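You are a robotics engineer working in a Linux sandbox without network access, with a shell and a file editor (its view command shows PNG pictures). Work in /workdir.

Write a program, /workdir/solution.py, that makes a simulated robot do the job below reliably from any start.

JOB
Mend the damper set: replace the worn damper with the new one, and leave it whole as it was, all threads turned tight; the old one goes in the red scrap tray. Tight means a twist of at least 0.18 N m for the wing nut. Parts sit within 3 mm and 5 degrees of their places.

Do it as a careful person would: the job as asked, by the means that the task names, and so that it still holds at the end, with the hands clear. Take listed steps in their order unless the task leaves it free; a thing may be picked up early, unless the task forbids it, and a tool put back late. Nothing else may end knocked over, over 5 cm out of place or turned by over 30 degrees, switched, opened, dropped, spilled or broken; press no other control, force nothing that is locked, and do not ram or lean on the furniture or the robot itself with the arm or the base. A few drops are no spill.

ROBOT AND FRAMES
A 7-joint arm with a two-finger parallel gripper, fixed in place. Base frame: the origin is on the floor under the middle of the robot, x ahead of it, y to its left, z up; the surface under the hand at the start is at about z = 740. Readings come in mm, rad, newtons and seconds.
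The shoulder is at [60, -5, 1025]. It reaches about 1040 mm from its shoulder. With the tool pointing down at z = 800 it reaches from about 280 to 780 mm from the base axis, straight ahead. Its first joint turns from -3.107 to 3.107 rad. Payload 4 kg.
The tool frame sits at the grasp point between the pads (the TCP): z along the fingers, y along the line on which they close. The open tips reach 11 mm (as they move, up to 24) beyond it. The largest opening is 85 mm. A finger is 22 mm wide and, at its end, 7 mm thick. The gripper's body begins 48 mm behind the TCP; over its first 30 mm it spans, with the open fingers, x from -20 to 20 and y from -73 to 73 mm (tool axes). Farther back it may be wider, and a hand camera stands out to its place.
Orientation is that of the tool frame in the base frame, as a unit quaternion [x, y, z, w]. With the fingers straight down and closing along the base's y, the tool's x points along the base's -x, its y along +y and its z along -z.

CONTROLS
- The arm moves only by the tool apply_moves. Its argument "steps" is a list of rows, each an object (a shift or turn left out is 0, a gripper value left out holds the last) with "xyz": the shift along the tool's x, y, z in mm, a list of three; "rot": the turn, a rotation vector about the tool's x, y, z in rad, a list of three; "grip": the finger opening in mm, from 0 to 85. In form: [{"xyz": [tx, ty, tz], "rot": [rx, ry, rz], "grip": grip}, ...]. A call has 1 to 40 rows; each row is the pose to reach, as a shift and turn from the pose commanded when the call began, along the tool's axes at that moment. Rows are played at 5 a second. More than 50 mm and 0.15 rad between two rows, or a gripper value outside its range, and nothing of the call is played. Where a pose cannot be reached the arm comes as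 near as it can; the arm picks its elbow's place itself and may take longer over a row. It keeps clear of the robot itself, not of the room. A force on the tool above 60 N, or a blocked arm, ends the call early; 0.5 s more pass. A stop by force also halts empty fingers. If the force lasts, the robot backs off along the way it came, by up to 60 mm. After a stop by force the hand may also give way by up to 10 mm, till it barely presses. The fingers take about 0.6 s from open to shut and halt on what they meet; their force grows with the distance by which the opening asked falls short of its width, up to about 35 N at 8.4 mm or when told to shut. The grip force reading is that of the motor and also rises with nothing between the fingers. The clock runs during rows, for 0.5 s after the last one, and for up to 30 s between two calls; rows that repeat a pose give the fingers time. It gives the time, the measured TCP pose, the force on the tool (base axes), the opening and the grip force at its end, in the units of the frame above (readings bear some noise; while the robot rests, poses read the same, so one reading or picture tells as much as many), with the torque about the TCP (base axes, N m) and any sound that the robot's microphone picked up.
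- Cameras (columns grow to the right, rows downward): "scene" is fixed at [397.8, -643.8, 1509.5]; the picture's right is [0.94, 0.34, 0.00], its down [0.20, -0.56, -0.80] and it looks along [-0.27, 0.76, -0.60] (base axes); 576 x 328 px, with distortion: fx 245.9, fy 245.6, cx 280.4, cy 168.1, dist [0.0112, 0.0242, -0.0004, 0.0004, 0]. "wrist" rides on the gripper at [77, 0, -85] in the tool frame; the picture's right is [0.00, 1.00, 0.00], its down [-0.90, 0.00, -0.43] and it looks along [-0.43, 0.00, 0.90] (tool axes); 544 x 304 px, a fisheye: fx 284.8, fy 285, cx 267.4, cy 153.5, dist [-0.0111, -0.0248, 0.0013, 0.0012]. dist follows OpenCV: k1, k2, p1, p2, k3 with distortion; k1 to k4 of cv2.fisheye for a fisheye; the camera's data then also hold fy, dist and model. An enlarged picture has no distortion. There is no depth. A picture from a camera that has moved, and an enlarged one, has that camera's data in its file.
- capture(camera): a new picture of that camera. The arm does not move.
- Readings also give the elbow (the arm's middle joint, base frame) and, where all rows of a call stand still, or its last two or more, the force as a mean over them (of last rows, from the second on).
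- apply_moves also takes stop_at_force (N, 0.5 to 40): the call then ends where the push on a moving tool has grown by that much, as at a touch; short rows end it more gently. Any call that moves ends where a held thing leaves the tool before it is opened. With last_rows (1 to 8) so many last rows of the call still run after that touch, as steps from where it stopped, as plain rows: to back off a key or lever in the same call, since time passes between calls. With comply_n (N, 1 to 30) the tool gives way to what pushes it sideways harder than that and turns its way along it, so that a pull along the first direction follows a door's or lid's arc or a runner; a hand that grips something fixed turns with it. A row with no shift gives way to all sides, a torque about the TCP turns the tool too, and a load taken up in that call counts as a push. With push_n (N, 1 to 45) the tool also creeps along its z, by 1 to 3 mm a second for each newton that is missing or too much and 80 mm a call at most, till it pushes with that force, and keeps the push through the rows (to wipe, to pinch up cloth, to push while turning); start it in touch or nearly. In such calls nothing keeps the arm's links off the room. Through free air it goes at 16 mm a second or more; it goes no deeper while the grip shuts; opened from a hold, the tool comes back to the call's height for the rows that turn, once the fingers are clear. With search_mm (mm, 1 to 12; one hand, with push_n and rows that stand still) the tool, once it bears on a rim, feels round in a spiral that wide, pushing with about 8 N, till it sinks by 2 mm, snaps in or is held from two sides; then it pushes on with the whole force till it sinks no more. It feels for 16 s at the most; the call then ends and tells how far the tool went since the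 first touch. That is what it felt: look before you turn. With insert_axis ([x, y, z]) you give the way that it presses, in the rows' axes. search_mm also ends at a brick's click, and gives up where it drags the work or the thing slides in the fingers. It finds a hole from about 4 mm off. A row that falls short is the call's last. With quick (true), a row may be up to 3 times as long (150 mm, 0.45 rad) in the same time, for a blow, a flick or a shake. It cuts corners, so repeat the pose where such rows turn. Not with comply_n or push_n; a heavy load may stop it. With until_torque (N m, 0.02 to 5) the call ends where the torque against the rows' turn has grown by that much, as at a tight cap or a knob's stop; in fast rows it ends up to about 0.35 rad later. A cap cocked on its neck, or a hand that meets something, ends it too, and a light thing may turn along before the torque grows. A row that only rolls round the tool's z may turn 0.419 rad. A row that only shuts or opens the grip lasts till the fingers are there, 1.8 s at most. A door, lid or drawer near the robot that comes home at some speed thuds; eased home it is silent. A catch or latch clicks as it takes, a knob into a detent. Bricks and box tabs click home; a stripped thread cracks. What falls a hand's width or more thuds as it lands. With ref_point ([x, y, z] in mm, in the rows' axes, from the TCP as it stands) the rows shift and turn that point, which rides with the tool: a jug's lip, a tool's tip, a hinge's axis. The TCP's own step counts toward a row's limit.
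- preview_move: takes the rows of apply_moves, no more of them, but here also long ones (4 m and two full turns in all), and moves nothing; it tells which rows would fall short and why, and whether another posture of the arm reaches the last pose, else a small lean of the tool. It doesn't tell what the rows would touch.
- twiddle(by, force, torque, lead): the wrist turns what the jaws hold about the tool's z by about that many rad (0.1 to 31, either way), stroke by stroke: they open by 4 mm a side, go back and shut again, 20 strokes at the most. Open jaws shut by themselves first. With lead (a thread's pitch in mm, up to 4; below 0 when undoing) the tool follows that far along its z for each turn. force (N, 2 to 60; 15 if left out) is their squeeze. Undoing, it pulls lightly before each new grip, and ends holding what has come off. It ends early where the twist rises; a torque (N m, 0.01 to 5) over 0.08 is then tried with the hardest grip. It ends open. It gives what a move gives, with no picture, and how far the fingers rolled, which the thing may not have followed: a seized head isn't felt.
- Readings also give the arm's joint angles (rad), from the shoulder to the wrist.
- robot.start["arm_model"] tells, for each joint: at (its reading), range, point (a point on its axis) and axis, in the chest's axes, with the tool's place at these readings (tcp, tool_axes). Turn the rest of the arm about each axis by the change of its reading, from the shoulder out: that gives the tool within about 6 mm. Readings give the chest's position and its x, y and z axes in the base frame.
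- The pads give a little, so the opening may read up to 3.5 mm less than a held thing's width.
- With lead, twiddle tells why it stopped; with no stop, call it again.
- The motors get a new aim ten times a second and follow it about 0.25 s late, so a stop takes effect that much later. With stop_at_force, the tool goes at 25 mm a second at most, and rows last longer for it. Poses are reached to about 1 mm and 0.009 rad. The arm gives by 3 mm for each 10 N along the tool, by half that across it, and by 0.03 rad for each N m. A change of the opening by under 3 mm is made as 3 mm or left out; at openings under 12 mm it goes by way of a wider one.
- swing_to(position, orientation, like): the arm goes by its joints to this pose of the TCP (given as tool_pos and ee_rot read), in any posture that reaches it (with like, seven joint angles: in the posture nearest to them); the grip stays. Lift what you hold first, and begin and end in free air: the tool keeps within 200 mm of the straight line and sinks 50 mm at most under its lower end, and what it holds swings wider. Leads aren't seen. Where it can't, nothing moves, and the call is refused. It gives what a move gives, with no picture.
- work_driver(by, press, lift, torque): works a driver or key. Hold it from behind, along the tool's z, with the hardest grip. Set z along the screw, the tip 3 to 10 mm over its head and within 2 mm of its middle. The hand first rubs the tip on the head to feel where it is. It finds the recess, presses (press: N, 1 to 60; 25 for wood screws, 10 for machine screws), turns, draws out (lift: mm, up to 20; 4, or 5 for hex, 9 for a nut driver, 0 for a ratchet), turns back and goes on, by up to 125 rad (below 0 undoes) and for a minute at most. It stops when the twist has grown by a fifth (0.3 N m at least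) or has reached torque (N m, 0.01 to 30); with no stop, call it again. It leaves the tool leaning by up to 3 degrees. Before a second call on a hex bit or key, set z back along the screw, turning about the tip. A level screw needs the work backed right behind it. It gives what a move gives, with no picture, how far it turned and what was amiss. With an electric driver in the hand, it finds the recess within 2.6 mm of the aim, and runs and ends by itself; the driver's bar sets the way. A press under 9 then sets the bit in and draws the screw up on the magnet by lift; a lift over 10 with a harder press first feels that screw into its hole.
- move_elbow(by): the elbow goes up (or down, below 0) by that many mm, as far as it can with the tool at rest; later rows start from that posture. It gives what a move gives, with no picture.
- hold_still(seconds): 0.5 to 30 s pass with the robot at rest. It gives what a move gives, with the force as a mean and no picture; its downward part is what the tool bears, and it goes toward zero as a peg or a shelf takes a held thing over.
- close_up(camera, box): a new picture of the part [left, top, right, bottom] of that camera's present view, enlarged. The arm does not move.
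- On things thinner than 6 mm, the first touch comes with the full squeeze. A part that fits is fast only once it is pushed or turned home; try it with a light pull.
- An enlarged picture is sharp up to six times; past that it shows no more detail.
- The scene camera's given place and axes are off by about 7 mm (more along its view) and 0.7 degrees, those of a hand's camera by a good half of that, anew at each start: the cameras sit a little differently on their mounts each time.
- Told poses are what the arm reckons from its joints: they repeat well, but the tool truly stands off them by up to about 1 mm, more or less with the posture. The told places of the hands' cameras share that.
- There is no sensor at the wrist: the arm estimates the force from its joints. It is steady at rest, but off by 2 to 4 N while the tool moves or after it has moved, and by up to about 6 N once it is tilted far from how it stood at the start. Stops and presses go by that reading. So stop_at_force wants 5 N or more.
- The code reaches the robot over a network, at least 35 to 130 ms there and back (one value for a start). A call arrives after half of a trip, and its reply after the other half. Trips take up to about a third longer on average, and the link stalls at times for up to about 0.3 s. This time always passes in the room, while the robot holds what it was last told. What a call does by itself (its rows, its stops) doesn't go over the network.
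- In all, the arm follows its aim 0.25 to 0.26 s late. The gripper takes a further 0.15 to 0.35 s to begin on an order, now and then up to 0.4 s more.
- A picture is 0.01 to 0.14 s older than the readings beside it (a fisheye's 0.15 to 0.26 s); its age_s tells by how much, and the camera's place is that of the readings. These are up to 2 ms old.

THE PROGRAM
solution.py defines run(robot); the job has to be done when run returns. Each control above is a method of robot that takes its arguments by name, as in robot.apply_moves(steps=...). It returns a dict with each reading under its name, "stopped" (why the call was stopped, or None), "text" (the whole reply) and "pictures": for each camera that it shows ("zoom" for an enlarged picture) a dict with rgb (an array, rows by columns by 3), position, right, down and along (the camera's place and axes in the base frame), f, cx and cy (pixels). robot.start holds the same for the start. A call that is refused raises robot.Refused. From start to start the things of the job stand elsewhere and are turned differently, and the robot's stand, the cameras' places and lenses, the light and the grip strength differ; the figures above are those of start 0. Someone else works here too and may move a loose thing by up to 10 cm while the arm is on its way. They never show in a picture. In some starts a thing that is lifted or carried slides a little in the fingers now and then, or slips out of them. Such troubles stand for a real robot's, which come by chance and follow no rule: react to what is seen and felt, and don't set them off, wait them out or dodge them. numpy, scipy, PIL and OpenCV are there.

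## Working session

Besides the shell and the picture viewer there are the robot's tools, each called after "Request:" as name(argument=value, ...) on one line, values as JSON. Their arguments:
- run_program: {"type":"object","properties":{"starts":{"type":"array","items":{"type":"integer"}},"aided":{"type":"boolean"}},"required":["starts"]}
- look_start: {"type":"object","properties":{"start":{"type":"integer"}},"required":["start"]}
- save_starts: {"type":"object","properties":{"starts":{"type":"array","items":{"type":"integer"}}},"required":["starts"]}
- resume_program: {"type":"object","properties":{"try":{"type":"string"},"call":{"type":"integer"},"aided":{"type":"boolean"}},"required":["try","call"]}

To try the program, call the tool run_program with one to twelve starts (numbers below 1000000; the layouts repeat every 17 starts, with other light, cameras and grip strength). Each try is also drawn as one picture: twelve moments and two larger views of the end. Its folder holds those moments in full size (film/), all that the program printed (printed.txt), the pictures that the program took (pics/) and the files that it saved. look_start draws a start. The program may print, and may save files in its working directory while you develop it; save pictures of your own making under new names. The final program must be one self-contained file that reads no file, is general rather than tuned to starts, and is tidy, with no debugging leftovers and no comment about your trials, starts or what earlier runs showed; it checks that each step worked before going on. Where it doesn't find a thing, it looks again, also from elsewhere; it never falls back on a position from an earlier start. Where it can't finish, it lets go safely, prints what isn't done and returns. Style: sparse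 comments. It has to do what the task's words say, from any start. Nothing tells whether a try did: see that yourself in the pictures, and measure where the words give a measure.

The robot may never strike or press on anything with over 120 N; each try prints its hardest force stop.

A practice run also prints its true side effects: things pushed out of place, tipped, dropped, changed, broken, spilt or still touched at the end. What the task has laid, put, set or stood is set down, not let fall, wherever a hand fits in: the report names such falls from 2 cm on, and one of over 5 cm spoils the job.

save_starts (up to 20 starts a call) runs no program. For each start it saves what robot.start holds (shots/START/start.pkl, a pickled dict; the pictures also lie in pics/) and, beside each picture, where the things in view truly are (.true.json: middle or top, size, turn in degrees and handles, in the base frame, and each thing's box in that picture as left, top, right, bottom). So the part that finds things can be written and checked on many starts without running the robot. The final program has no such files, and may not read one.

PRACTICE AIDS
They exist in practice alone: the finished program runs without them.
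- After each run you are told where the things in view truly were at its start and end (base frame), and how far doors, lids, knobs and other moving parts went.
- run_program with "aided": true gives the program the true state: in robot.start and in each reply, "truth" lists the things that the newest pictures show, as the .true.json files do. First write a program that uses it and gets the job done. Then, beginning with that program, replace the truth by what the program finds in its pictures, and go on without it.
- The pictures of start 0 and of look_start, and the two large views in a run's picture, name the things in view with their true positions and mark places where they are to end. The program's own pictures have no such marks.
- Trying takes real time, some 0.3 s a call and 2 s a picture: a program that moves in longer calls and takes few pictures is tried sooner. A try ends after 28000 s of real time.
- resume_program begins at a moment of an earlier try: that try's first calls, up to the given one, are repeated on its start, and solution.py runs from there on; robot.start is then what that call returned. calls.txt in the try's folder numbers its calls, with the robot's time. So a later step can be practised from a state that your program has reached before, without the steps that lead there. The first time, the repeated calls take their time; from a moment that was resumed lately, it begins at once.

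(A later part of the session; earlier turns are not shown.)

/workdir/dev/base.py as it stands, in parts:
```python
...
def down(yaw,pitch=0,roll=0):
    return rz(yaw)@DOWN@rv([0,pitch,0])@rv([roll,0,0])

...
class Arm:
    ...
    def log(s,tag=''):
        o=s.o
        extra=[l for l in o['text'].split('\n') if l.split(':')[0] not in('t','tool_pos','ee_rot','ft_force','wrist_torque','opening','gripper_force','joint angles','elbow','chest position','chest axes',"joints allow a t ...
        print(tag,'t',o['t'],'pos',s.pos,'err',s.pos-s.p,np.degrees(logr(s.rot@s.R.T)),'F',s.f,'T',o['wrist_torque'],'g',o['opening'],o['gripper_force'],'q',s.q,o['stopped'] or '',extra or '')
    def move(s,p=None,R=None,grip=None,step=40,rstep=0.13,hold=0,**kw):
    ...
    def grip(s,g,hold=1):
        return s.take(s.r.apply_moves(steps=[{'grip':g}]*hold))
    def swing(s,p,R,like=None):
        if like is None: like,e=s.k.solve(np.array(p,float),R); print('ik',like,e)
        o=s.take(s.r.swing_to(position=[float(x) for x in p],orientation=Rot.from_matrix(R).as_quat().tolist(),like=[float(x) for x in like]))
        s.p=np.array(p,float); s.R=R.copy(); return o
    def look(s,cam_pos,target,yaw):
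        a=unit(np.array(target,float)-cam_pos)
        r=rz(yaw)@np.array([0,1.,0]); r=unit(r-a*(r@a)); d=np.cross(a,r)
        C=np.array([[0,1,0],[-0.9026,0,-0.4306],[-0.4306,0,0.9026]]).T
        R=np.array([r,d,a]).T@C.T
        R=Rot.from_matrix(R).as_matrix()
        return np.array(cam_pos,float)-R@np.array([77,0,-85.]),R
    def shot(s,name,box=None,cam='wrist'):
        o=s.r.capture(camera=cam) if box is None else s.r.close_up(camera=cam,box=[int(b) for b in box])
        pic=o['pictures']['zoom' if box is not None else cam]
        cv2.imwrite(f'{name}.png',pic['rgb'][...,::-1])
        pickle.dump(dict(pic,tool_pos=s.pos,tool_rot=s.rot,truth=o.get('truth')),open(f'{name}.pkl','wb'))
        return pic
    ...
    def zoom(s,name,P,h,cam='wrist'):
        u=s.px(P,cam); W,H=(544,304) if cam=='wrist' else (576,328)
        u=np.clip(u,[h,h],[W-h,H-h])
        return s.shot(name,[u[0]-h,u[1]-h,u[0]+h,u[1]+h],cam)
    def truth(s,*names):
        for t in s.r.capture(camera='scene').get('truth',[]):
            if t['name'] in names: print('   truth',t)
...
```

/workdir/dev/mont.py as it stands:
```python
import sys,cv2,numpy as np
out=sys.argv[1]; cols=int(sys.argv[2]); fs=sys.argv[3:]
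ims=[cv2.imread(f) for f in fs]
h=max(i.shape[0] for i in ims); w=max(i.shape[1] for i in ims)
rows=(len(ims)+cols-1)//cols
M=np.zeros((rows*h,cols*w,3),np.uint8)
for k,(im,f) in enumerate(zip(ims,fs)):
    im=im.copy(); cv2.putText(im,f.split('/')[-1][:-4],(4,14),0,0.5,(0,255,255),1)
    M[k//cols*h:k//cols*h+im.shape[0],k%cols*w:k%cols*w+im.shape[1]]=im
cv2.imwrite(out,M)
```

Request:
run_program(starts=[0], aided=true)

```text
start 0: the program ran to its end; ended at 310 s after 188 calls; force stops 0; side effects: none; picture: runs/008_start0/film.png
truly, at the start (base frame, mm): damper middle [580.0, 281.0, 802.0], turned -90.0 degrees; damper middle [580.0, 252.0, 802.0], turned -90.0 degrees; damper middle [580.0, 223.0, 802.0], turned -90.0 degrees; new damper middle [650.0, 60.0, 750.0], turned 94.0 degrees; damper middle [580.0, 165.0, 802.0], turned -90.0 degrees; damper middle [580.0, 136.0, 802.0], turned -90.0 degrees; damper rail middle [580.0, 210.0, 848.0], turned -90.0 degrees; wing nut middle [580.0, 318.0, 865.0], turned -90.0 degrees; wing nut middle [580.0, 102.0, 865.0], turned -90.0 degrees; worn damper middle [580.0, 194.0, 802.0], turned -90.0 degrees; red scrap tray top [577.0, 476.0, 744.0], turned 97.0 degrees; damper stand middle [624.0, -24.0, 766.0], turned -103.0 degrees; key slip middle [590.0, -99.0, 757.0], turned 0.0 degrees; scrap tray middle [577.0, 476.0, 752.0], turned -83.0 degrees
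truly, at the end (base frame, mm): damper middle [580.0, 281.0, 802.0], turned -90.0 degrees; damper middle [580.0, 252.0, 802.0], turned -90.0 degrees; damper middle [580.0, 223.0, 802.0], turned -90.0 degrees; new damper middle [650.0, 60.0, 750.0], turned 94.0 degrees; damper middle [580.0, 165.0, 802.0], turned -90.0 degrees; damper middle [580.0, 136.0, 802.0], turned -90.0 degrees; damper rail middle [580.0, 210.0, 848.0], turned -90.0 degrees; wing nut middle [400.0, 317.0, 749.0], turned -111.0 degrees; wing nut middle [400.0, 102.0, 749.0], turned -112.0 degrees; worn damper middle [580.0, 194.0, 802.0], turned -90.0 degrees; red scrap tray top [577.0, 476.0, 744.0], turned 97.0 degrees; scrap tray middle [577.0, 476.0, 752.0], turned -83.0 degrees; damper stand middle [624.0, -24.0, 766.0], turned -103.0 degrees
 888.3] err [-0.5  1.1 -2.2] [ 0.32 -0.32  0.49] F [ 3.2  2.2 -3.3] T [0.26, -0.27, -0.03] g 12.8 34.4 q [ 0.14  1.09 -1.14  1.06  0.95  1.47  0.52]  ['mean force: [3.19, 2.08, -3.2]']
   truth {'name': 'wing nut', 'centre': [580.0, 318.0, 870.0], 'size': [32.0, 14.0, 18.0], 'yaw': 69.0, 'tilt': 0, 'foot_top_z': [861.0, 879.0]}
   truth {'name': 'wing nut', 'centre': [400.0, 102.0, 749.0], 'size': [32.0, 14.0, 18.0], 'yaw': -112.0, 'tilt': 0, 'foot_top_z': [740.0, 758.0]}
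grip t 289.5 pos [579.8 316.8 888.5] err [-0.2 -1.2  1. ] [ 0.32 -0.    0.  ] F [ 3.6 -1.4 -0.1] T [0.18, 0.09, 0.01] g 12.8 34.9 q [ 0.99  1.04  1.16  1.11 -0.92  1.48 -1.6 ]  ['mean force: [1.94, -1.67, 0.29]']
roll t 292.4 pos [579.3 318.8 890.2] err [-0.7  0.8  2.2] [ 0.41 -0.57  0.16] F [ 2.8  0.  -0.2] T [0.24, 0.0, -0.16] g 12.8 35.0 q [ 0.13  1.09 -1.14  1.07  0.95  1.46  0.51]  
pull t 293.6 pos [578.9 317.5 891.6] err [-1.1 -0.5  0.6] [ 0.16 -0.    0.16] F [ 0.5 -1.3  0. ] T [0.08, 0.03, -0.21] g 12.8 34.8 q [ 0.14  1.09 -1.14  1.06  0.94  1.48  0.52]  ['mean force: [0.41, -1.28, 0.08]']
   truth {'name': 'wing nut', 'centre': [579.0, 316.0, 873.0], 'size': [32.0, 14.0, 18.0], 'yaw': -111.0, 'tilt': 0, 'foot_top_z': [864.0, 882.0]}
   truth {'name': 'wing nut', 'centre': [400.0, 102.0, 749.0], 'size': [32.0, 14.0, 18.0], 'yaw': -112.0, 'tilt': 0, 'foot_top_z': [740.0, 758.0]}
up t 295.1 pos [579.1 317.6 921.4] err [-0.9 -0.4  1.4] [ 0.32 -0.    0.16] F [ 0.5 -2.5 -0.2] T [0.36, -0.03, -0.12] g 12.8 34.9 q [ 0.15  1.05 -1.15  1.    0.91  1.53  0.55]  
STOP t 301.4 pos [399.6 317.5 767.4] err [ -0.4  -0.5 -12.6] [ 0.16 -0.    0.16] F [ 1.8 -1.6  1.2] T [0.18, 0.3, 0.11] g 12.8 34.8 q [ 0.15  1.05 -1.04  1.77  1.08  1.01 -0.06] stopped in row 10: the force on the tool changed by as much as was asked; the commanded pose now lies on the row's line, as far along as the tool got ["stopped in row 10: the force on the tool changed by as much as was asked; the commanded pose now lies on the row's line, as far along as the tool got"]
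down t 301.4 pos [399.6 317.5 767.4] err [0. 0. 0.] [0. 0. 0.] F [ 1.8 -1.6  1.2] T [0.18, 0.3, 0.11] g 12.8 34.8 q [ 0.15  1.05 -1.04  1.77  1.08  1.01 -0.06] stopped in row 10: the force on the tool changed by as much as was asked; the commanded pose now lies on the row's line, as far along as the tool got ["stopped in row 10: the force on the tool changed by as much as was asked; the commanded pose now lies on the row's line, as far along as the tool got"]
```

```bash
cd /workdir; r=runs/008_start0; grep -v "400.0, 102" $r/printed.txt | sed -e "s/\['mean force.*//; s/'size.*'yaw/yaw/; s/'foot.*//; s/truth {'name': 'wing nut', 'centre'://" | grep -v "318.0, 865" | cut -c1-150 | head -56; python3 dev/mont.py pics/a.png 3 $r/held0.png $r/stud0.png $r/g0.png
```

```text
ik [-0.05  0.16  0.02  1.91  0.91  1.19 -0.35] 4.991466266820798e-13
ik [ 0.21  0.62  0.04  1.38 -0.03  1.15 -1.74] 1.2844640292672986e-13
sw t 15.3 pos [580.2 102.3 929.7] err [ 0.2  0.3 -0.3] [0.   0.16 0.  ] F [-0.7  0.1 -0.7] T [-0.04, -0.24, -0.16] g 54.0 0.2 q [ 0.22  0.62  0.04  1.
at t 19.0 pos [579.9 102.1 882. ] err [-0.1  0.1  0. ] [0.   0.16 0.  ] F [-0.3 -0.9 -0.1] T [0.19, -0.11, 0.11] g 44.0 0.1 q [ 0.22  0.67  0.04  1.45
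grip t 20.2 pos [580.1 102.1 882. ] err [0.1 0.1 0. ] [0.   0.16 0.  ] F [-0.4 -0.9  0. ] T [0.16, -0.12, 0.1] g 14.0 35.2 q [ 0.22  0.67  0.04  1.45 
roll t 23.5 pos [580.  102.1 882.5] err [0.  0.1 0. ] [-0.   -0.16  0.  ] F [-1.7  1.   0.1] T [-0.11, -0.27, 0.08] g 14.0 35.4 q [-0.38  1.03 -1.26  
pull t 24.7 pos [579.9 102.1 882.9] err [-0.1  0.1 -2.6] [ 0.    0.   -0.16] F [-0.1  0.7 -8. ] T [-0.07, -0.29, 0.08] g 14.0 35.0 q [-0.38  1.03 -1.2
    [580.0, 102.0, 865.0], yaw': 89.0, 'tilt': 0, 
grip t 31.9 pos [580.  102.4 882.1] err [ 0.   0.4 -0.4] [ 0.08 -0.08 -0.16] F [0.2 0.6 0.2] T [-0.05, 0.01, 0.01] g 14.0 34.5 q [ 0.75  0.87  1.08  1
roll t 34.7 pos [579.9 102.  882.6] err [-0.1  0.  -0.4] [-0.   -0.32  0.16] F [-2.3  2.2 -0.2] T [-0.03, -0.04, 0.01] g 14.0 34.9 q [-0.38  1.03 -1.2
pull t 36.0 pos [580.  102.  882.6] err [ 0.   0.  -3.4] [ 0.08 -0.08  0.16] F [-1.   2.9 -5.4] T [0.01, -0.03, 0.02] g 14.0 34.7 q [-0.38  1.03 -1.26
    [580.0, 102.0, 866.0], yaw': -92.0, 'tilt': 0, 
grip t 42.5 pos [579.9 102.3 882.9] err [-0.1  0.3 -0.1] [ 0.24 -0.08  0.  ] F [ 0.9 -0.4 -0.6] T [0.02, 0.13, -0.1] g 14.0 34.7 q [ 0.75  0.88  1.08 
roll t 45.3 pos [579.9 102.3 883.4] err [-0.1  0.3 -0.1] [ 0.08 -0.24  0.16] F [-2.5  2.3  0.1] T [0.1, -0.12, -0.08] g 14.0 34.5 q [-0.38  1.03 -1.26
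pull t 46.5 pos [579.9 102.2 883.4] err [-0.1  0.2 -3.1] [ 0.24 -0.08  0.32] F [-0.9  3.  -5.5] T [0.1, -0.09, -0.06] g 14.0 34.9 q [-0.38  1.03 -1.26
    [580.0, 102.0, 866.0], yaw': 87.0, 'tilt': 0, 
grip t 54.0 pos [580.  102.6 883.1] err [ 0.   0.6 -0.4] [ 0.16 -0.   -0.08] F [ 0.5  0.6 -1.2] T [0.0, 0.11, -0.12] g 14.0 34.9 q [ 0.75  0.87  1.08 
roll t 56.8 pos [580.  103.3 883.7] err [ 0.   1.3 -0.3] [ 0.24 -0.08  0.4 ] F [-1.6  3.2 -3.9] T [0.15, -0.26, -0.02] g 12.8 35.1 q [-0.38  1.03 -1.2
pull t 58.1 pos [580.1 103.2 883.7] err [ 0.1  1.2 -3.3] [0.4  0.08 0.4 ] F [-1.7  3.4 -8.4] T [0.16, -0.24, -0.01] g 12.8 34.7 q [-0.38  1.03 -1.26  
    [580.0, 102.0, 866.0], yaw': -111.0, 'tilt': 0, 
grip t 66.6 pos [579.9 102.1 884.1] err [-0.1  0.1  0.1] [ 0.08 -0.08 -0.16] F [-0.8  0.2 -0.4] T [0.11, 0.02, -0.08] g 13.2 35.0 q [ 0.76  0.87  1.08
roll t 69.3 pos [579.9 102.2 884.7] err [-0.1  0.2  0.2] [ 0.08 -0.08 -0.16] F [-2.2  0.1  0.5] T [0.25, 0.01, -0.03] g 12.8 34.9 q [-0.38  1.03 -1.25
pull t 70.6 pos [579.9 102.2 884.7] err [-0.1  0.2 -2.8] [-0.   -0.16  0.08] F [-0.5  1.  -4.2] T [0.23, -0.02, 0.0] g 12.8 34.7 q [-0.38  1.03 -1.25 
    [580.0, 102.0, 867.0], yaw': 68.0, 'tilt': 0, 
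grip t 77.4 pos [580.1 102.3 884.3] err [ 0.1  0.3 -0.2] [0.08 0.24 0.  ] F [-0.8 -0.1 -0.2] T [0.07, 0.29, -0.09] g 12.8 34.8 q [ 0.75  0.88  1.08  1
roll t 80.2 pos [580.  102.1 884.8] err [ 0.   0.1 -0.2] [ 0.08 -0.08  0.16] F [-2.3  2.8 -0.3] T [-0.16, 0.06, -0.17] g 12.8 34.5 q [-0.38  1.03 -1.2
pull t 81.4 pos [580.  102.  884.9] err [ 0.   0.  -3.1] [ 0.32 -0.    0.16] F [-1.   3.3 -5.7] T [-0.11, 0.03, -0.15] g 12.8 34.6 q [-0.38  1.03 -1.2
    [580.0, 102.0, 868.0], yaw': -112.0, 'tilt': 0, 
grip t 87.8 pos [579.9 102.6 885.1] err [-0.1  0.6  0.1] [ 0.    0.16 -0.16] F [-1.4  0.5  0.3] T [0.11, 0.06, 0.02] g 12.8 35.0 q [ 0.76  0.88  1.09 
roll t 90.6 pos [579.8 101.6 885.7] err [-0.2 -0.4  0.2] [-0.   -0.16  0.  ] F [-1.4  1.3 -0.9] T [-0.09, 0.0, -0.14] g 12.8 34.6 q [-0.38  1.03 -1.25
pull t 91.8 pos [579.8 101.5 885.7] err [-0.2 -0.5 -2.8] [ 0.16 -0.   -0.16] F [ 0.2  0.9 -8.6] T [-0.01, -0.02, -0.16] g 12.8 34.4 q [-0.38  1.02 -1.
    [580.0, 102.0, 868.0], yaw': 68.0, 'tilt': 0, 
grip t 98.6 pos [579.9 102.3 885.2] err [-0.1  0.3 -0.3] [ 0.16 -0.    0.08] F [ 1.8  0.1 -0.2] T [0.02, 0.03, -0.14] g 12.8 35.4 q [ 0.76  0.87  1.09
roll t 101.4 pos [579.9 101.8 885.6] err [-0.1 -0.2 -0.4] [ 0.08 -0.08  0.16] F [-0.7  1.3  0.5] T [0.04, 0.17, -0.01] g 12.8 35.0 q [-0.38  1.02 -1.2
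pull t 102.6 pos [579.9 101.8 885.7] err [-0.1 -0.2 -3.3] [ 0.08 -0.08  0.16] F [ 0.8  0.7 -6.3] T [0.09, 0.16, 0.03] g 12.8 34.6 q [-0.38  1.02 -1.25
    [580.0, 102.0, 869.0], yaw': -112.0, 'tilt': 0, 
grip t 108.9 pos [579.8 101.9 886.1] err [-0.2 -0.1  0.1] [ 0.    0.16 -0.16] F [-0.6 -1.  -0.4] T [0.2, 0.07, 0.01] g 12.8 34.6 q [ 0.76  0.87  1.09 
roll t 111.7 pos [579.8 102.1 886.5] err [-0.2  0.1  0. ] [ 0.08 -0.24  0.  ] F [-1.5  2.3  0.5] T [-0.08, 0.15, -0.06] g 12.8 34.8 q [-0.38  1.02 -1.
pull t 112.9 pos [579.8 102.1 886.5] err [-0.2  0.1 -3. ] [ 0.24 -0.08  0.16] F [ 0.   3.  -4.3] T [-0.02, 0.14, -0.05] g 12.8 35.2 q [-0.38  1.02 -1.
    [580.0, 102.0, 869.0], yaw': 68.0, 'tilt': 0, 
grip t 119.3 pos [579.9 102.1 886.1] err [-0.1  0.1 -0.4] [0.08 0.08 0.  ] F [-1.2 -0.9  1. ] T [0.15, 0.01, -0.02] g 12.8 35.1 q [ 0.76  0.88  1.09  
roll t 122.0 pos [579.9 102.1 886.7] err [-0.1  0.1 -0.3] [0.   0.   0.16] F [-0.6  1.7 -0.1] T [0.08, 0.1, -0.05] g 12.8 35.1 q [-0.38  1.02 -1.25  1
pull t 123.3 pos [579.9 102.1 886.7] err [-0.1  0.1 -3.3] [0.   0.16 0.16] F [ 0.5  2.3 -5. ] T [0.11, 0.07, -0.08] g 12.8 34.9 q [-0.38  1.03 -1.25  
    [580.0, 102.0, 870.0], yaw': -112.0, 'tilt': 0, 
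grip t 130.8 pos [579.8 102.  887.1] err [-0.2  0.   0.1] [-0.24  0.08 -0.32] F [ 0.4 -0.4  0.9] T [0.02, 0.24, -0.18] g 12.8 34.8 q [ 0.76  0.88  1.0
roll t 133.6 pos [579.8 102.4 887.5] err [-0.2  0.4  0. ] [ 0.08 -0.24  0.16] F [0.1 1.4 0.2] T [0.04, 0.22, -0.14] g 12.8 34.8 q [-0.38  1.02 -1.25  
pull t 134.8 pos [579.8 102.3 887.6] err [-0.2  0.3 -2.9] [ 0.24 -0.08  0.16] F [ 1.4  2.  -4.9] T [0.1, 0.18, -0.13] g 12.8 35.1 q [-0.38  1.02 -1.25
    [580.0, 102.0, 870.0], yaw': 68.0, 'tilt': 0, 
grip t 141.0 pos [579.8 102.3 887.1] err [-0.2  0.3 -0.4] [ 0.16 -0.    0.  ] F [-1.  -0.5  0.2] T [0.03, 0.09, 0.06] g 12.8 34.3 q [ 0.76  0.87  1.09
roll t 143.8 pos [580.4 101.5 889.1] err [ 0.4 -0.5  1.1] [0.   0.   0.32] F [-1.9  1.3 -0.1] T [0.16, 0.02, -0.1] g 12.8 34.7 q [-0.38  1.02 -1.25  1
pull t 145.0 pos [580.2 101.8 891.2] err [ 0.2 -0.2  0.2] [-0.24  0.08  0.  ] F [ 0.7 -2.3 -0.3] T [0.39, -0.03, -0.18] g 12.8 35.4 q [-0.38  1.02 -1.
    [580.0, 102.0, 874.0], yaw': -112.0, 'tilt': 0, 
up t 146.4 pos [580.3 101.8 920.1] err [ 0.3 -0.2  0.1] [-0.08 -0.08 -0.08] F [ 0.3 -0.5 -1.2] T [0.02, 0.0, -0.24] g 12.8 34.8 q [-0.37  0.98 -1.26  
STOP t 152.4 pos [399.9 102.8 766.4] err [ -0.1   0.8 -13.6] [-0.24  0.08 -0.16] F [-0.4 -1.1  0.9] T [0.02, -0.07, 0.06] g 12.8 34.4 q [-0.41  0.98 -
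down t 152.4 pos [399.9 102.8 766.4] err [0. 0. 0.] [0. 0. 0.] F [-0.4 -1.1  0.9] T [0.02, -0.07, 0.06] g 12.8 34.4 q [-0.41  0.98 -1.1   2.13  1.22  
at t 165.9 pos [579.2 317.  882.7] err [-0.8 -1.   0.7] [ 0.16 -0.    0.32] F [ 1.2 -1.4  0.5] T [0.09, 0.1, 0.14] g 44.0 0.1 q [ 0.33  0.9  -0.5   1.
```

View /workdir/pics/a.png

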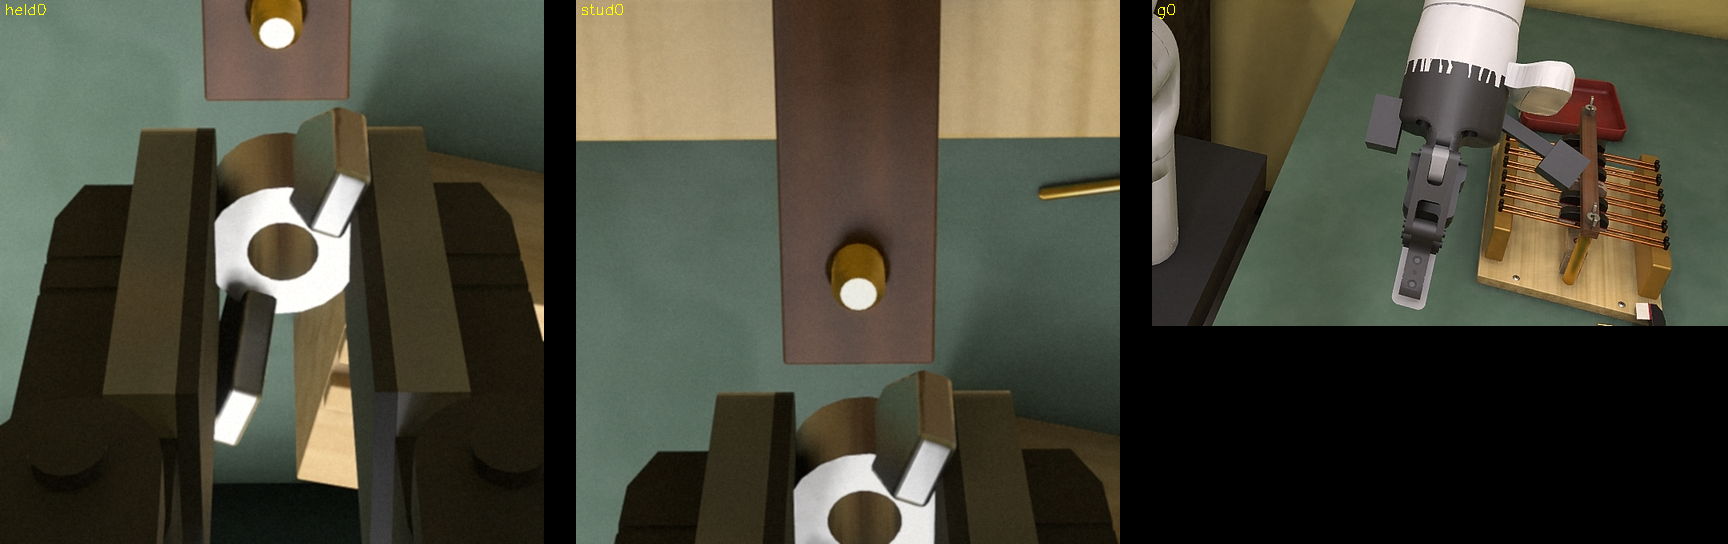

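```bash
cd /workdir; cat > dev/e1.py <<'E'
def run(robot):
    A=Arm(robot)
    print(robot.start.keys())
    A.swing([580,210,930],down(np.pi/2)); A.grip(40)
    A.move([580,210,866],step=15); A.log('at')
    A.grip(0); A.log('grip')
    A.zoom('r0',[580,210,856],70)
    A.move([580,210,900],step=5); A.log('up')
    A.shot('r1')
    A.zoom('r2',[580,102,860],45)
    A.zoom('r3',[580,318,860],45)
    A.move([430,210,900]);A.move([430,210,790]); A.move([430,210,750],step=3,stop_at_force=5); A.log('down')
    A.grip(40); A.move([430,210,880]); A.truth('damper rail')
    A.shot('r4'); A.zoom('r5',[430,210,756],130)
    A.move([430,210,950])
    def view(name,c,t,yaw,hs,sw=False):
        p,R=A.look(np.array(c,float),t,yaw)
        if sw: A.swing(p,R)
        else: A.move(p,R,hold=2)
        A.log(name)
        for i,h in enumerate(hs): A.zoom(f'{name}_{i}',t,h)
    A.move([560,210,950],grip=85)
    view('s1',[580,110,1000],[580,194,810],np.pi/2,[130,46])
    view('s2',[580,180,1020],[580,194,810],np.pi/2,[130,46])
    view('s3',[490,130,990],[580,194,810],np.pi/2+.1,[130,46])
    view('s4',[670,194,1000],[580,194,810],np.pi,[130,46])
    view('s5',[580,300,980],[580,194,810],-np.pi/2,[130,46])
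    A.move(A.p+[0,0,40])
    A.swing([580,194,930],down(np.pi/2)); A.grip(70)
    A.move([580,194,841],step=15); A.grip(0); A.log('grip')
    A.zoom('w0',[580,194,820],75)
    A.move([580,194,920],step=8); A.log('up'); A.truth('worn damper')
    A.zoom('w1',A.pos+[0,0,-35],75)
    A.move([580,215,920])
    A.zoom('w2',[580,184,790],46)
E
cat dev/base.py dev/e1.py > solution.py; python3 - <<'E'
import pickle,numpy as np,cv2
d=pickle.load(open('runs/008_start0/g0.pkl','rb'))
im=cv2.resize(d['rgb'][...,::-1],None,fx=3,fy=3,interpolation=cv2.INTER_CUBIC)
def pr(P):
    v=np.array([d['right'],d['down'],d['along']])@(d['tool_pos']+d['tool_rot']@np.array(P,float)-d['position'])
    return tuple(((np.array([d['cx'],d['cy']])+d['f']*v[:2]/v[2]+.5)*3).astype(int))
for x in range(-60,101,20): cv2.line(im,pr([x,0,20]),pr([x,0,-200]),(0,255,255) if x else (0,0,255),1)
for z in range(-200,21,20): cv2.line(im,pr([-60,0,z]),pr([100,0,z]),(0,255,255) if z else (0,0,255),1)
cv2.circle(im,pr([77,0,-85]),4,(255,0,255),-1)
cv2.imwrite('pics/a.png',im[:,500:1450])
E
```

```text
(no output)
```

Request:
resume_program(try="008_start0", call=188, aided=true)

```text
start 0: the program crashed; ended at 329 s after 4 calls; force stops 0; side effects: dm rail is still touched; picture: runs/009_start0/film.png
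truly, at the start (base frame, mm): damper middle [580.0, 281.0, 802.0], turned -90.0 degrees; damper middle [580.0, 252.0, 802.0], turned -90.0 degrees; damper middle [580.0, 223.0, 802.0], turned -90.0 degrees; new damper middle [650.0, 60.0, 750.0], turned 94.0 degrees; damper middle [580.0, 165.0, 802.0], turned -90.0 degrees; damper middle [580.0, 136.0, 802.0], turned -90.0 degrees; damper rail middle [580.0, 210.0, 848.0], turned -90.0 degrees; wing nut middle [580.0, 318.0, 865.0], turned -90.0 degrees; wing nut middle [580.0, 102.0, 865.0], turned -90.0 degrees; worn damper middle [580.0, 194.0, 802.0], turned -90.0 degrees; red scrap tray top [577.0, 476.0, 744.0], turned 97.0 degrees; damper stand middle [624.0, -24.0, 766.0], turned -103.0 degrees; key slip middle [590.0, -99.0, 757.0], turned 0.0 degrees; scrap tray middle [577.0, 476.0, 752.0], turned -83.0 degrees
truly, at the end (base frame, mm): damper middle [580.0, 281.0, 802.0], turned -90.0 degrees; damper middle [580.0, 223.0, 802.0], turned -90.0 degrees; new damper middle [650.0, 60.0, 750.0], turned 94.0 degrees; damper middle [580.0, 165.0, 802.0], turned -90.0 degrees; damper middle [580.0, 136.0, 802.0], turned -90.0 degrees; damper rail middle [580.0, 210.0, 848.0], turned -90.0 degrees; wing nut middle [400.0, 317.0, 749.0], turned -111.0 degrees; wing nut middle [400.0, 102.0, 749.0], turned -112.0 degrees; worn damper middle [580.0, 194.0, 802.0], turned -90.0 degrees; damper stand middle [624.0, -24.0, 766.0], turned -103.0 degrees; scrap tray middle [577.0, 476.0, 752.0], turned -83.0 degrees; leaflet middle [909.0, 173.0, 873.0], turned -88.0 degrees; key slip middle [590.0, -99.0, 757.0], turned 0.0 degrees; bass key block middle [562.0, -157.0, 784.0], turned -90.0 degrees; name board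 middle [765.0, -160.0, 770.0], turned 0.0 degrees; slotted rest middle [765.0, -160.0, 749.0], turned -90.0 degrees
dict_keys(['stopped', 'text', 't', 'tool_pos', 'ee_rot', 'ft_force', 'wrist_torque', 'opening', 'gripper_force', 'joint angles', 'elbow', "joints allow a turn about the tool's z of", 'chest position', 'chest axes', 'truth', 'pictures', 'arm_model'])
ik [ 0.4   0.69  0.04  1.25 -0.03  1.21 -1.93] 2.64142546424001e-13
at t 327.8 pos [580.6 210.2 865.7] err [ 0.6  0.2 -0.3] [-0.08  0.24  0.08] F [ 1.1 -0.6  1.6] T [0.1, 0.14, -0.03] g 40.0 0.1 q [ 0.41  0.76  0.06  1.33 -0.04  1.06 -1.92]  
grip t 329.0 pos [580.5 210.2 865.7] err [ 0.5  0.2 -0.3] [-0.08  0.24  0.08] F [ 0.9 -0.7  1.2] T [0.11, 0.09, -0.05] g 18.0 34.3 q [ 0.41  0.76  0.06  1.33 -0.04  1.06 -1.92]  ['mean force: [1.05, -0.69, 1.26]']
Traceback (most recent call last):
  File "solution.py", line 127, in run
    A.zoom('r0',[580,210,856],70)
    ~~~~~~^^^^^^^^^^^^^^^^^^^^^^^
  File "solution.py", line 105, in zoom
    u=s.px(P,cam); W,H=(544,304) if cam=='wrist' else (576,328)
  File "solution.py", line 97, in px
    c=s.r.start['pictures'][cam]
      ~~~~~~~~~~~~~~~~~~~~~^^^^^
KeyError: 'wrist'
```

View /workdir/pics/a.png

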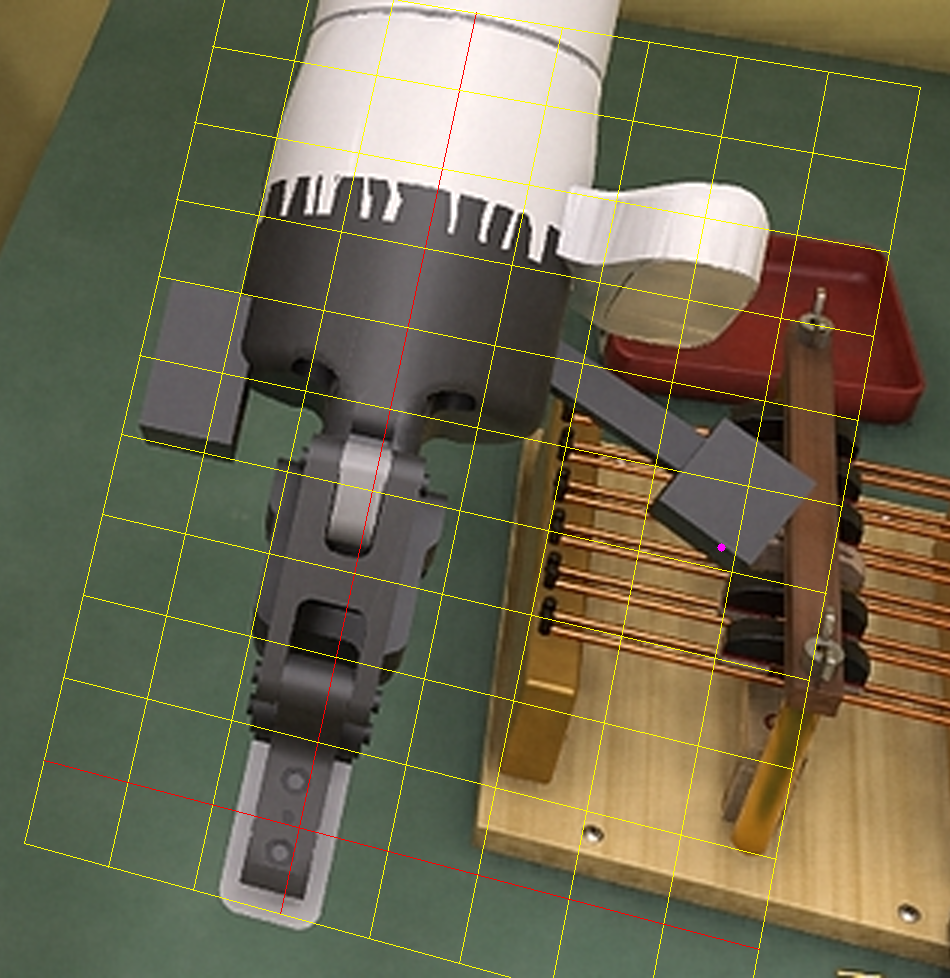

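```bash
cd /workdir; python3 - <<'E'
s=open('dev/base.py').read()
s=s.replace("c=s.r.start['pictures'][cam]\n","c=dict(f=284.8,cx=267.4,cy=153.5) if cam=='wrist' else s.r.capture(camera='scene')['pictures']['scene']\n")
open('dev/base.py','w').write(s)
E
cat dev/base.py dev/e1.py > solution.py
```

```text
(no output)
```

Request:
resume_program(try="008_start0", call=188, aided=true)

```text
start 0: the program ran to its end; ended at 375 s after 45 calls; force stops 0; side effects: dm worn is still touched; picture: runs/010_start0/film.png
truly, at the start (base frame, mm): damper middle [580.0, 281.0, 802.0], turned -90.0 degrees; damper middle [580.0, 252.0, 802.0], turned -90.0 degrees; damper middle [580.0, 223.0, 802.0], turned -90.0 degrees; new damper middle [650.0, 60.0, 750.0], turned 94.0 degrees; damper middle [580.0, 165.0, 802.0], turned -90.0 degrees; damper middle [580.0, 136.0, 802.0], turned -90.0 degrees; damper rail middle [580.0, 210.0, 848.0], turned -90.0 degrees; wing nut middle [580.0, 318.0, 865.0], turned -90.0 degrees; wing nut middle [580.0, 102.0, 865.0], turned -90.0 degrees; worn damper middle [580.0, 194.0, 802.0], turned -90.0 degrees; red scrap tray top [577.0, 476.0, 744.0], turned 97.0 degrees; damper stand middle [624.0, -24.0, 766.0], turned -103.0 degrees; key slip middle [590.0, -99.0, 757.0], turned 0.0 degrees; scrap tray middle [577.0, 476.0, 752.0], turned -83.0 degrees
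truly, at the end (base frame, mm): damper middle [580.0, 281.0, 802.0], turned -90.0 degrees; damper middle [580.0, 252.0, 802.0], turned -90.0 degrees; damper middle [580.0, 223.0, 802.0], turned -90.0 degrees; new damper middle [650.0, 60.0, 750.0], turned 94.0 degrees; damper middle [580.0, 165.0, 802.0], turned -90.0 degrees; damper middle [580.0, 136.0, 802.0], turned -90.0 degrees; damper rail middle [429.0, 210.0, 748.0], turned -90.0 degrees; wing nut middle [400.0, 317.0, 749.0], turned -111.0 degrees; wing nut middle [400.0, 102.0, 749.0], turned -112.0 degrees; worn damper middle [580.0, 215.0, 880.0], turned -90.0 degrees; red scrap tray top [577.0, 476.0, 744.0], turned 97.0 degrees; damper stand middle [624.0, -24.0, 766.0], turned -103.0 degrees; scrap tray middle [577.0, 476.0, 752.0], turned -83.0 degrees; leaflet middle [909.0, 173.0, 873.0], turned -88.0 degrees; key slip middle [590.0, -99.0, 757.0], turned 0.0 degrees; bass key block middle [562.0, -157.0, 784.0], turned -90.0 degrees
es on the row's line, as far along as the tool got ["stopped in row 9: the force on the tool changed by as much as was asked; the commanded pose now lies on the row's line, as far along as the tool got"]
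down t 336.7 pos [428.8 210.1 770.6] err [0. 0. 0.] [0. 0. 0.] F [-2.  -2.1  1.1] T [0.12, -0.1, -0.04] g 18.0 35.1 q [ 0.55  0.68  0.04  1.93 -0.05  0.53 -2.04] stopped in row 9: the force on the tool changed by as much as was asked; the commanded pose now lies on the row's line, as far along as the tool got ["stopped in row 9: the force on the tool changed by as much as was asked; the commanded pose now lies on the row's line, as far along as the tool got"]
   truth {'name': 'damper rail', 'centre': [429.0, 210.0, 748.0], 'size': [242.0, 18.0, 16.0], 'yaw': -90.0, 'tilt': 0, 'foot_top_z': [740.0, 756.0]}
s1 t 343.8 pos [581.1 184.4 913.3] err [ 1.1  -0.11  0.49] [ 0.11 -0.08 -0.16] F [-0.9 -2.3  0.9] T [0.22, -0.13, -0.05] g 84.8 0.1 q [ 0.41  0.69  0.1   1.3  -0.04  1.16 -1.89]  ['mean force: [-0.23, -2.27, 0.71]']
s2 t 345.8 pos [580.9 219.9 913. ] err [ 0.9  -0.23  0.44] [ 0.01  0.11 -0.27] F [ 0.8 -1.4  1. ] T [0.16, -0.15, -0.07] g 85.2 0.1 q [ 0.67  0.87  0.23  1.02  0.15  1.46 -2.11]  ['mean force: [0.72, -1.47, 1.26]']
s3 t 348.0 pos [534.6 194.4 907. ] err [ 0.92 -0.22  1.09] [-0.08  0.15 -0.13] F [ 0.3 -0.1 -0.1] T [0.07, 0.02, -0.11] g 84.8 0.1 q [ 0.85  0.48  0.35  1.87  0.38  0.55 -2.51]  ['mean force: [0.29, -0.44, -0.08]']
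s4 t 352.1 pos [594.5 193.1 915.2] err [ 1.27 -0.9   0.41] [ 0.11 -0.07 -0.23] F [-0.3 -1.5  1. ] T [0.0, -0.15, -0.04] g 85.2 0.1 q [ 0.13  0.76 -0.42  1.23  0.3   1.21 -0.56]  ['mean force: [0.08, -1.49, 0.7]']
s5 t 356.1 pos [581.5 213.3 904.5] err [ 1.5  -0.65  0.33] [ 0.04  0.23 -0.18] F [ 1.5 -1.2  0.7] T [0.3, 0.18, -0.06] g 85.2 0.1 q [ 0.11  0.87 -0.72  1.19  0.63  1.36  0.75]  ['mean force: [1.37, -0.98, 0.46]']
ik [ 0.38  0.67  0.04  1.27 -0.03  1.2  -1.9 ] 1.965287521628438e-13
grip t 370.8 pos [579.6 194.  841.4] err [-0.4  0.   0.4] [-0.08 -0.08  0.  ] F [ 0.6 -2.9  0.2] T [0.45, -0.01, -0.17] g 54.0 35.3 q [ 0.39  0.77  0.07  1.4  -0.05  0.98 -1.89]  ['mean force: [0.68, -2.72, 0.43]']
up t 373.5 pos [579.7 194.2 920.8] err [-0.3  0.2  0.8] [-0.08 -0.24  0.  ] F [ 0.9 -0.5  0.2] T [0.02, 0.12, -0.15] g 54.0 35.2 q [ 0.4   0.68  0.08  1.29 -0.05  1.17 -1.89]  
   truth {'name': 'worn damper', 'centre': [580.0, 194.0, 881.0], 'size': [22.0, 54.0, 69.0], 'yaw': -90.0, 'tilt': 0, 'foot_top_z': [847.0, 916.0]}
```

```bash
cd /workdir; ls runs
```

```text
002_start1
003_start0
004_start0
006_start0
007_start0
008_start0
009_start0
010_start0
```

```bash
cd /workdir; r=runs/010_start0; python3 dev/mont.py pics/a.png 3 $r/r0.png $r/r2.png $r/r5.png $r/s1_0.png $r/s1_1.png $r/s2_1.png;  python3 dev/mont.py pics/b.png 3 $r/s3_0.png $r/s4_0.png $r/s5_1.png $r/w0.png $r/w1.png $r/w2.png
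```

```text
(no output)
```

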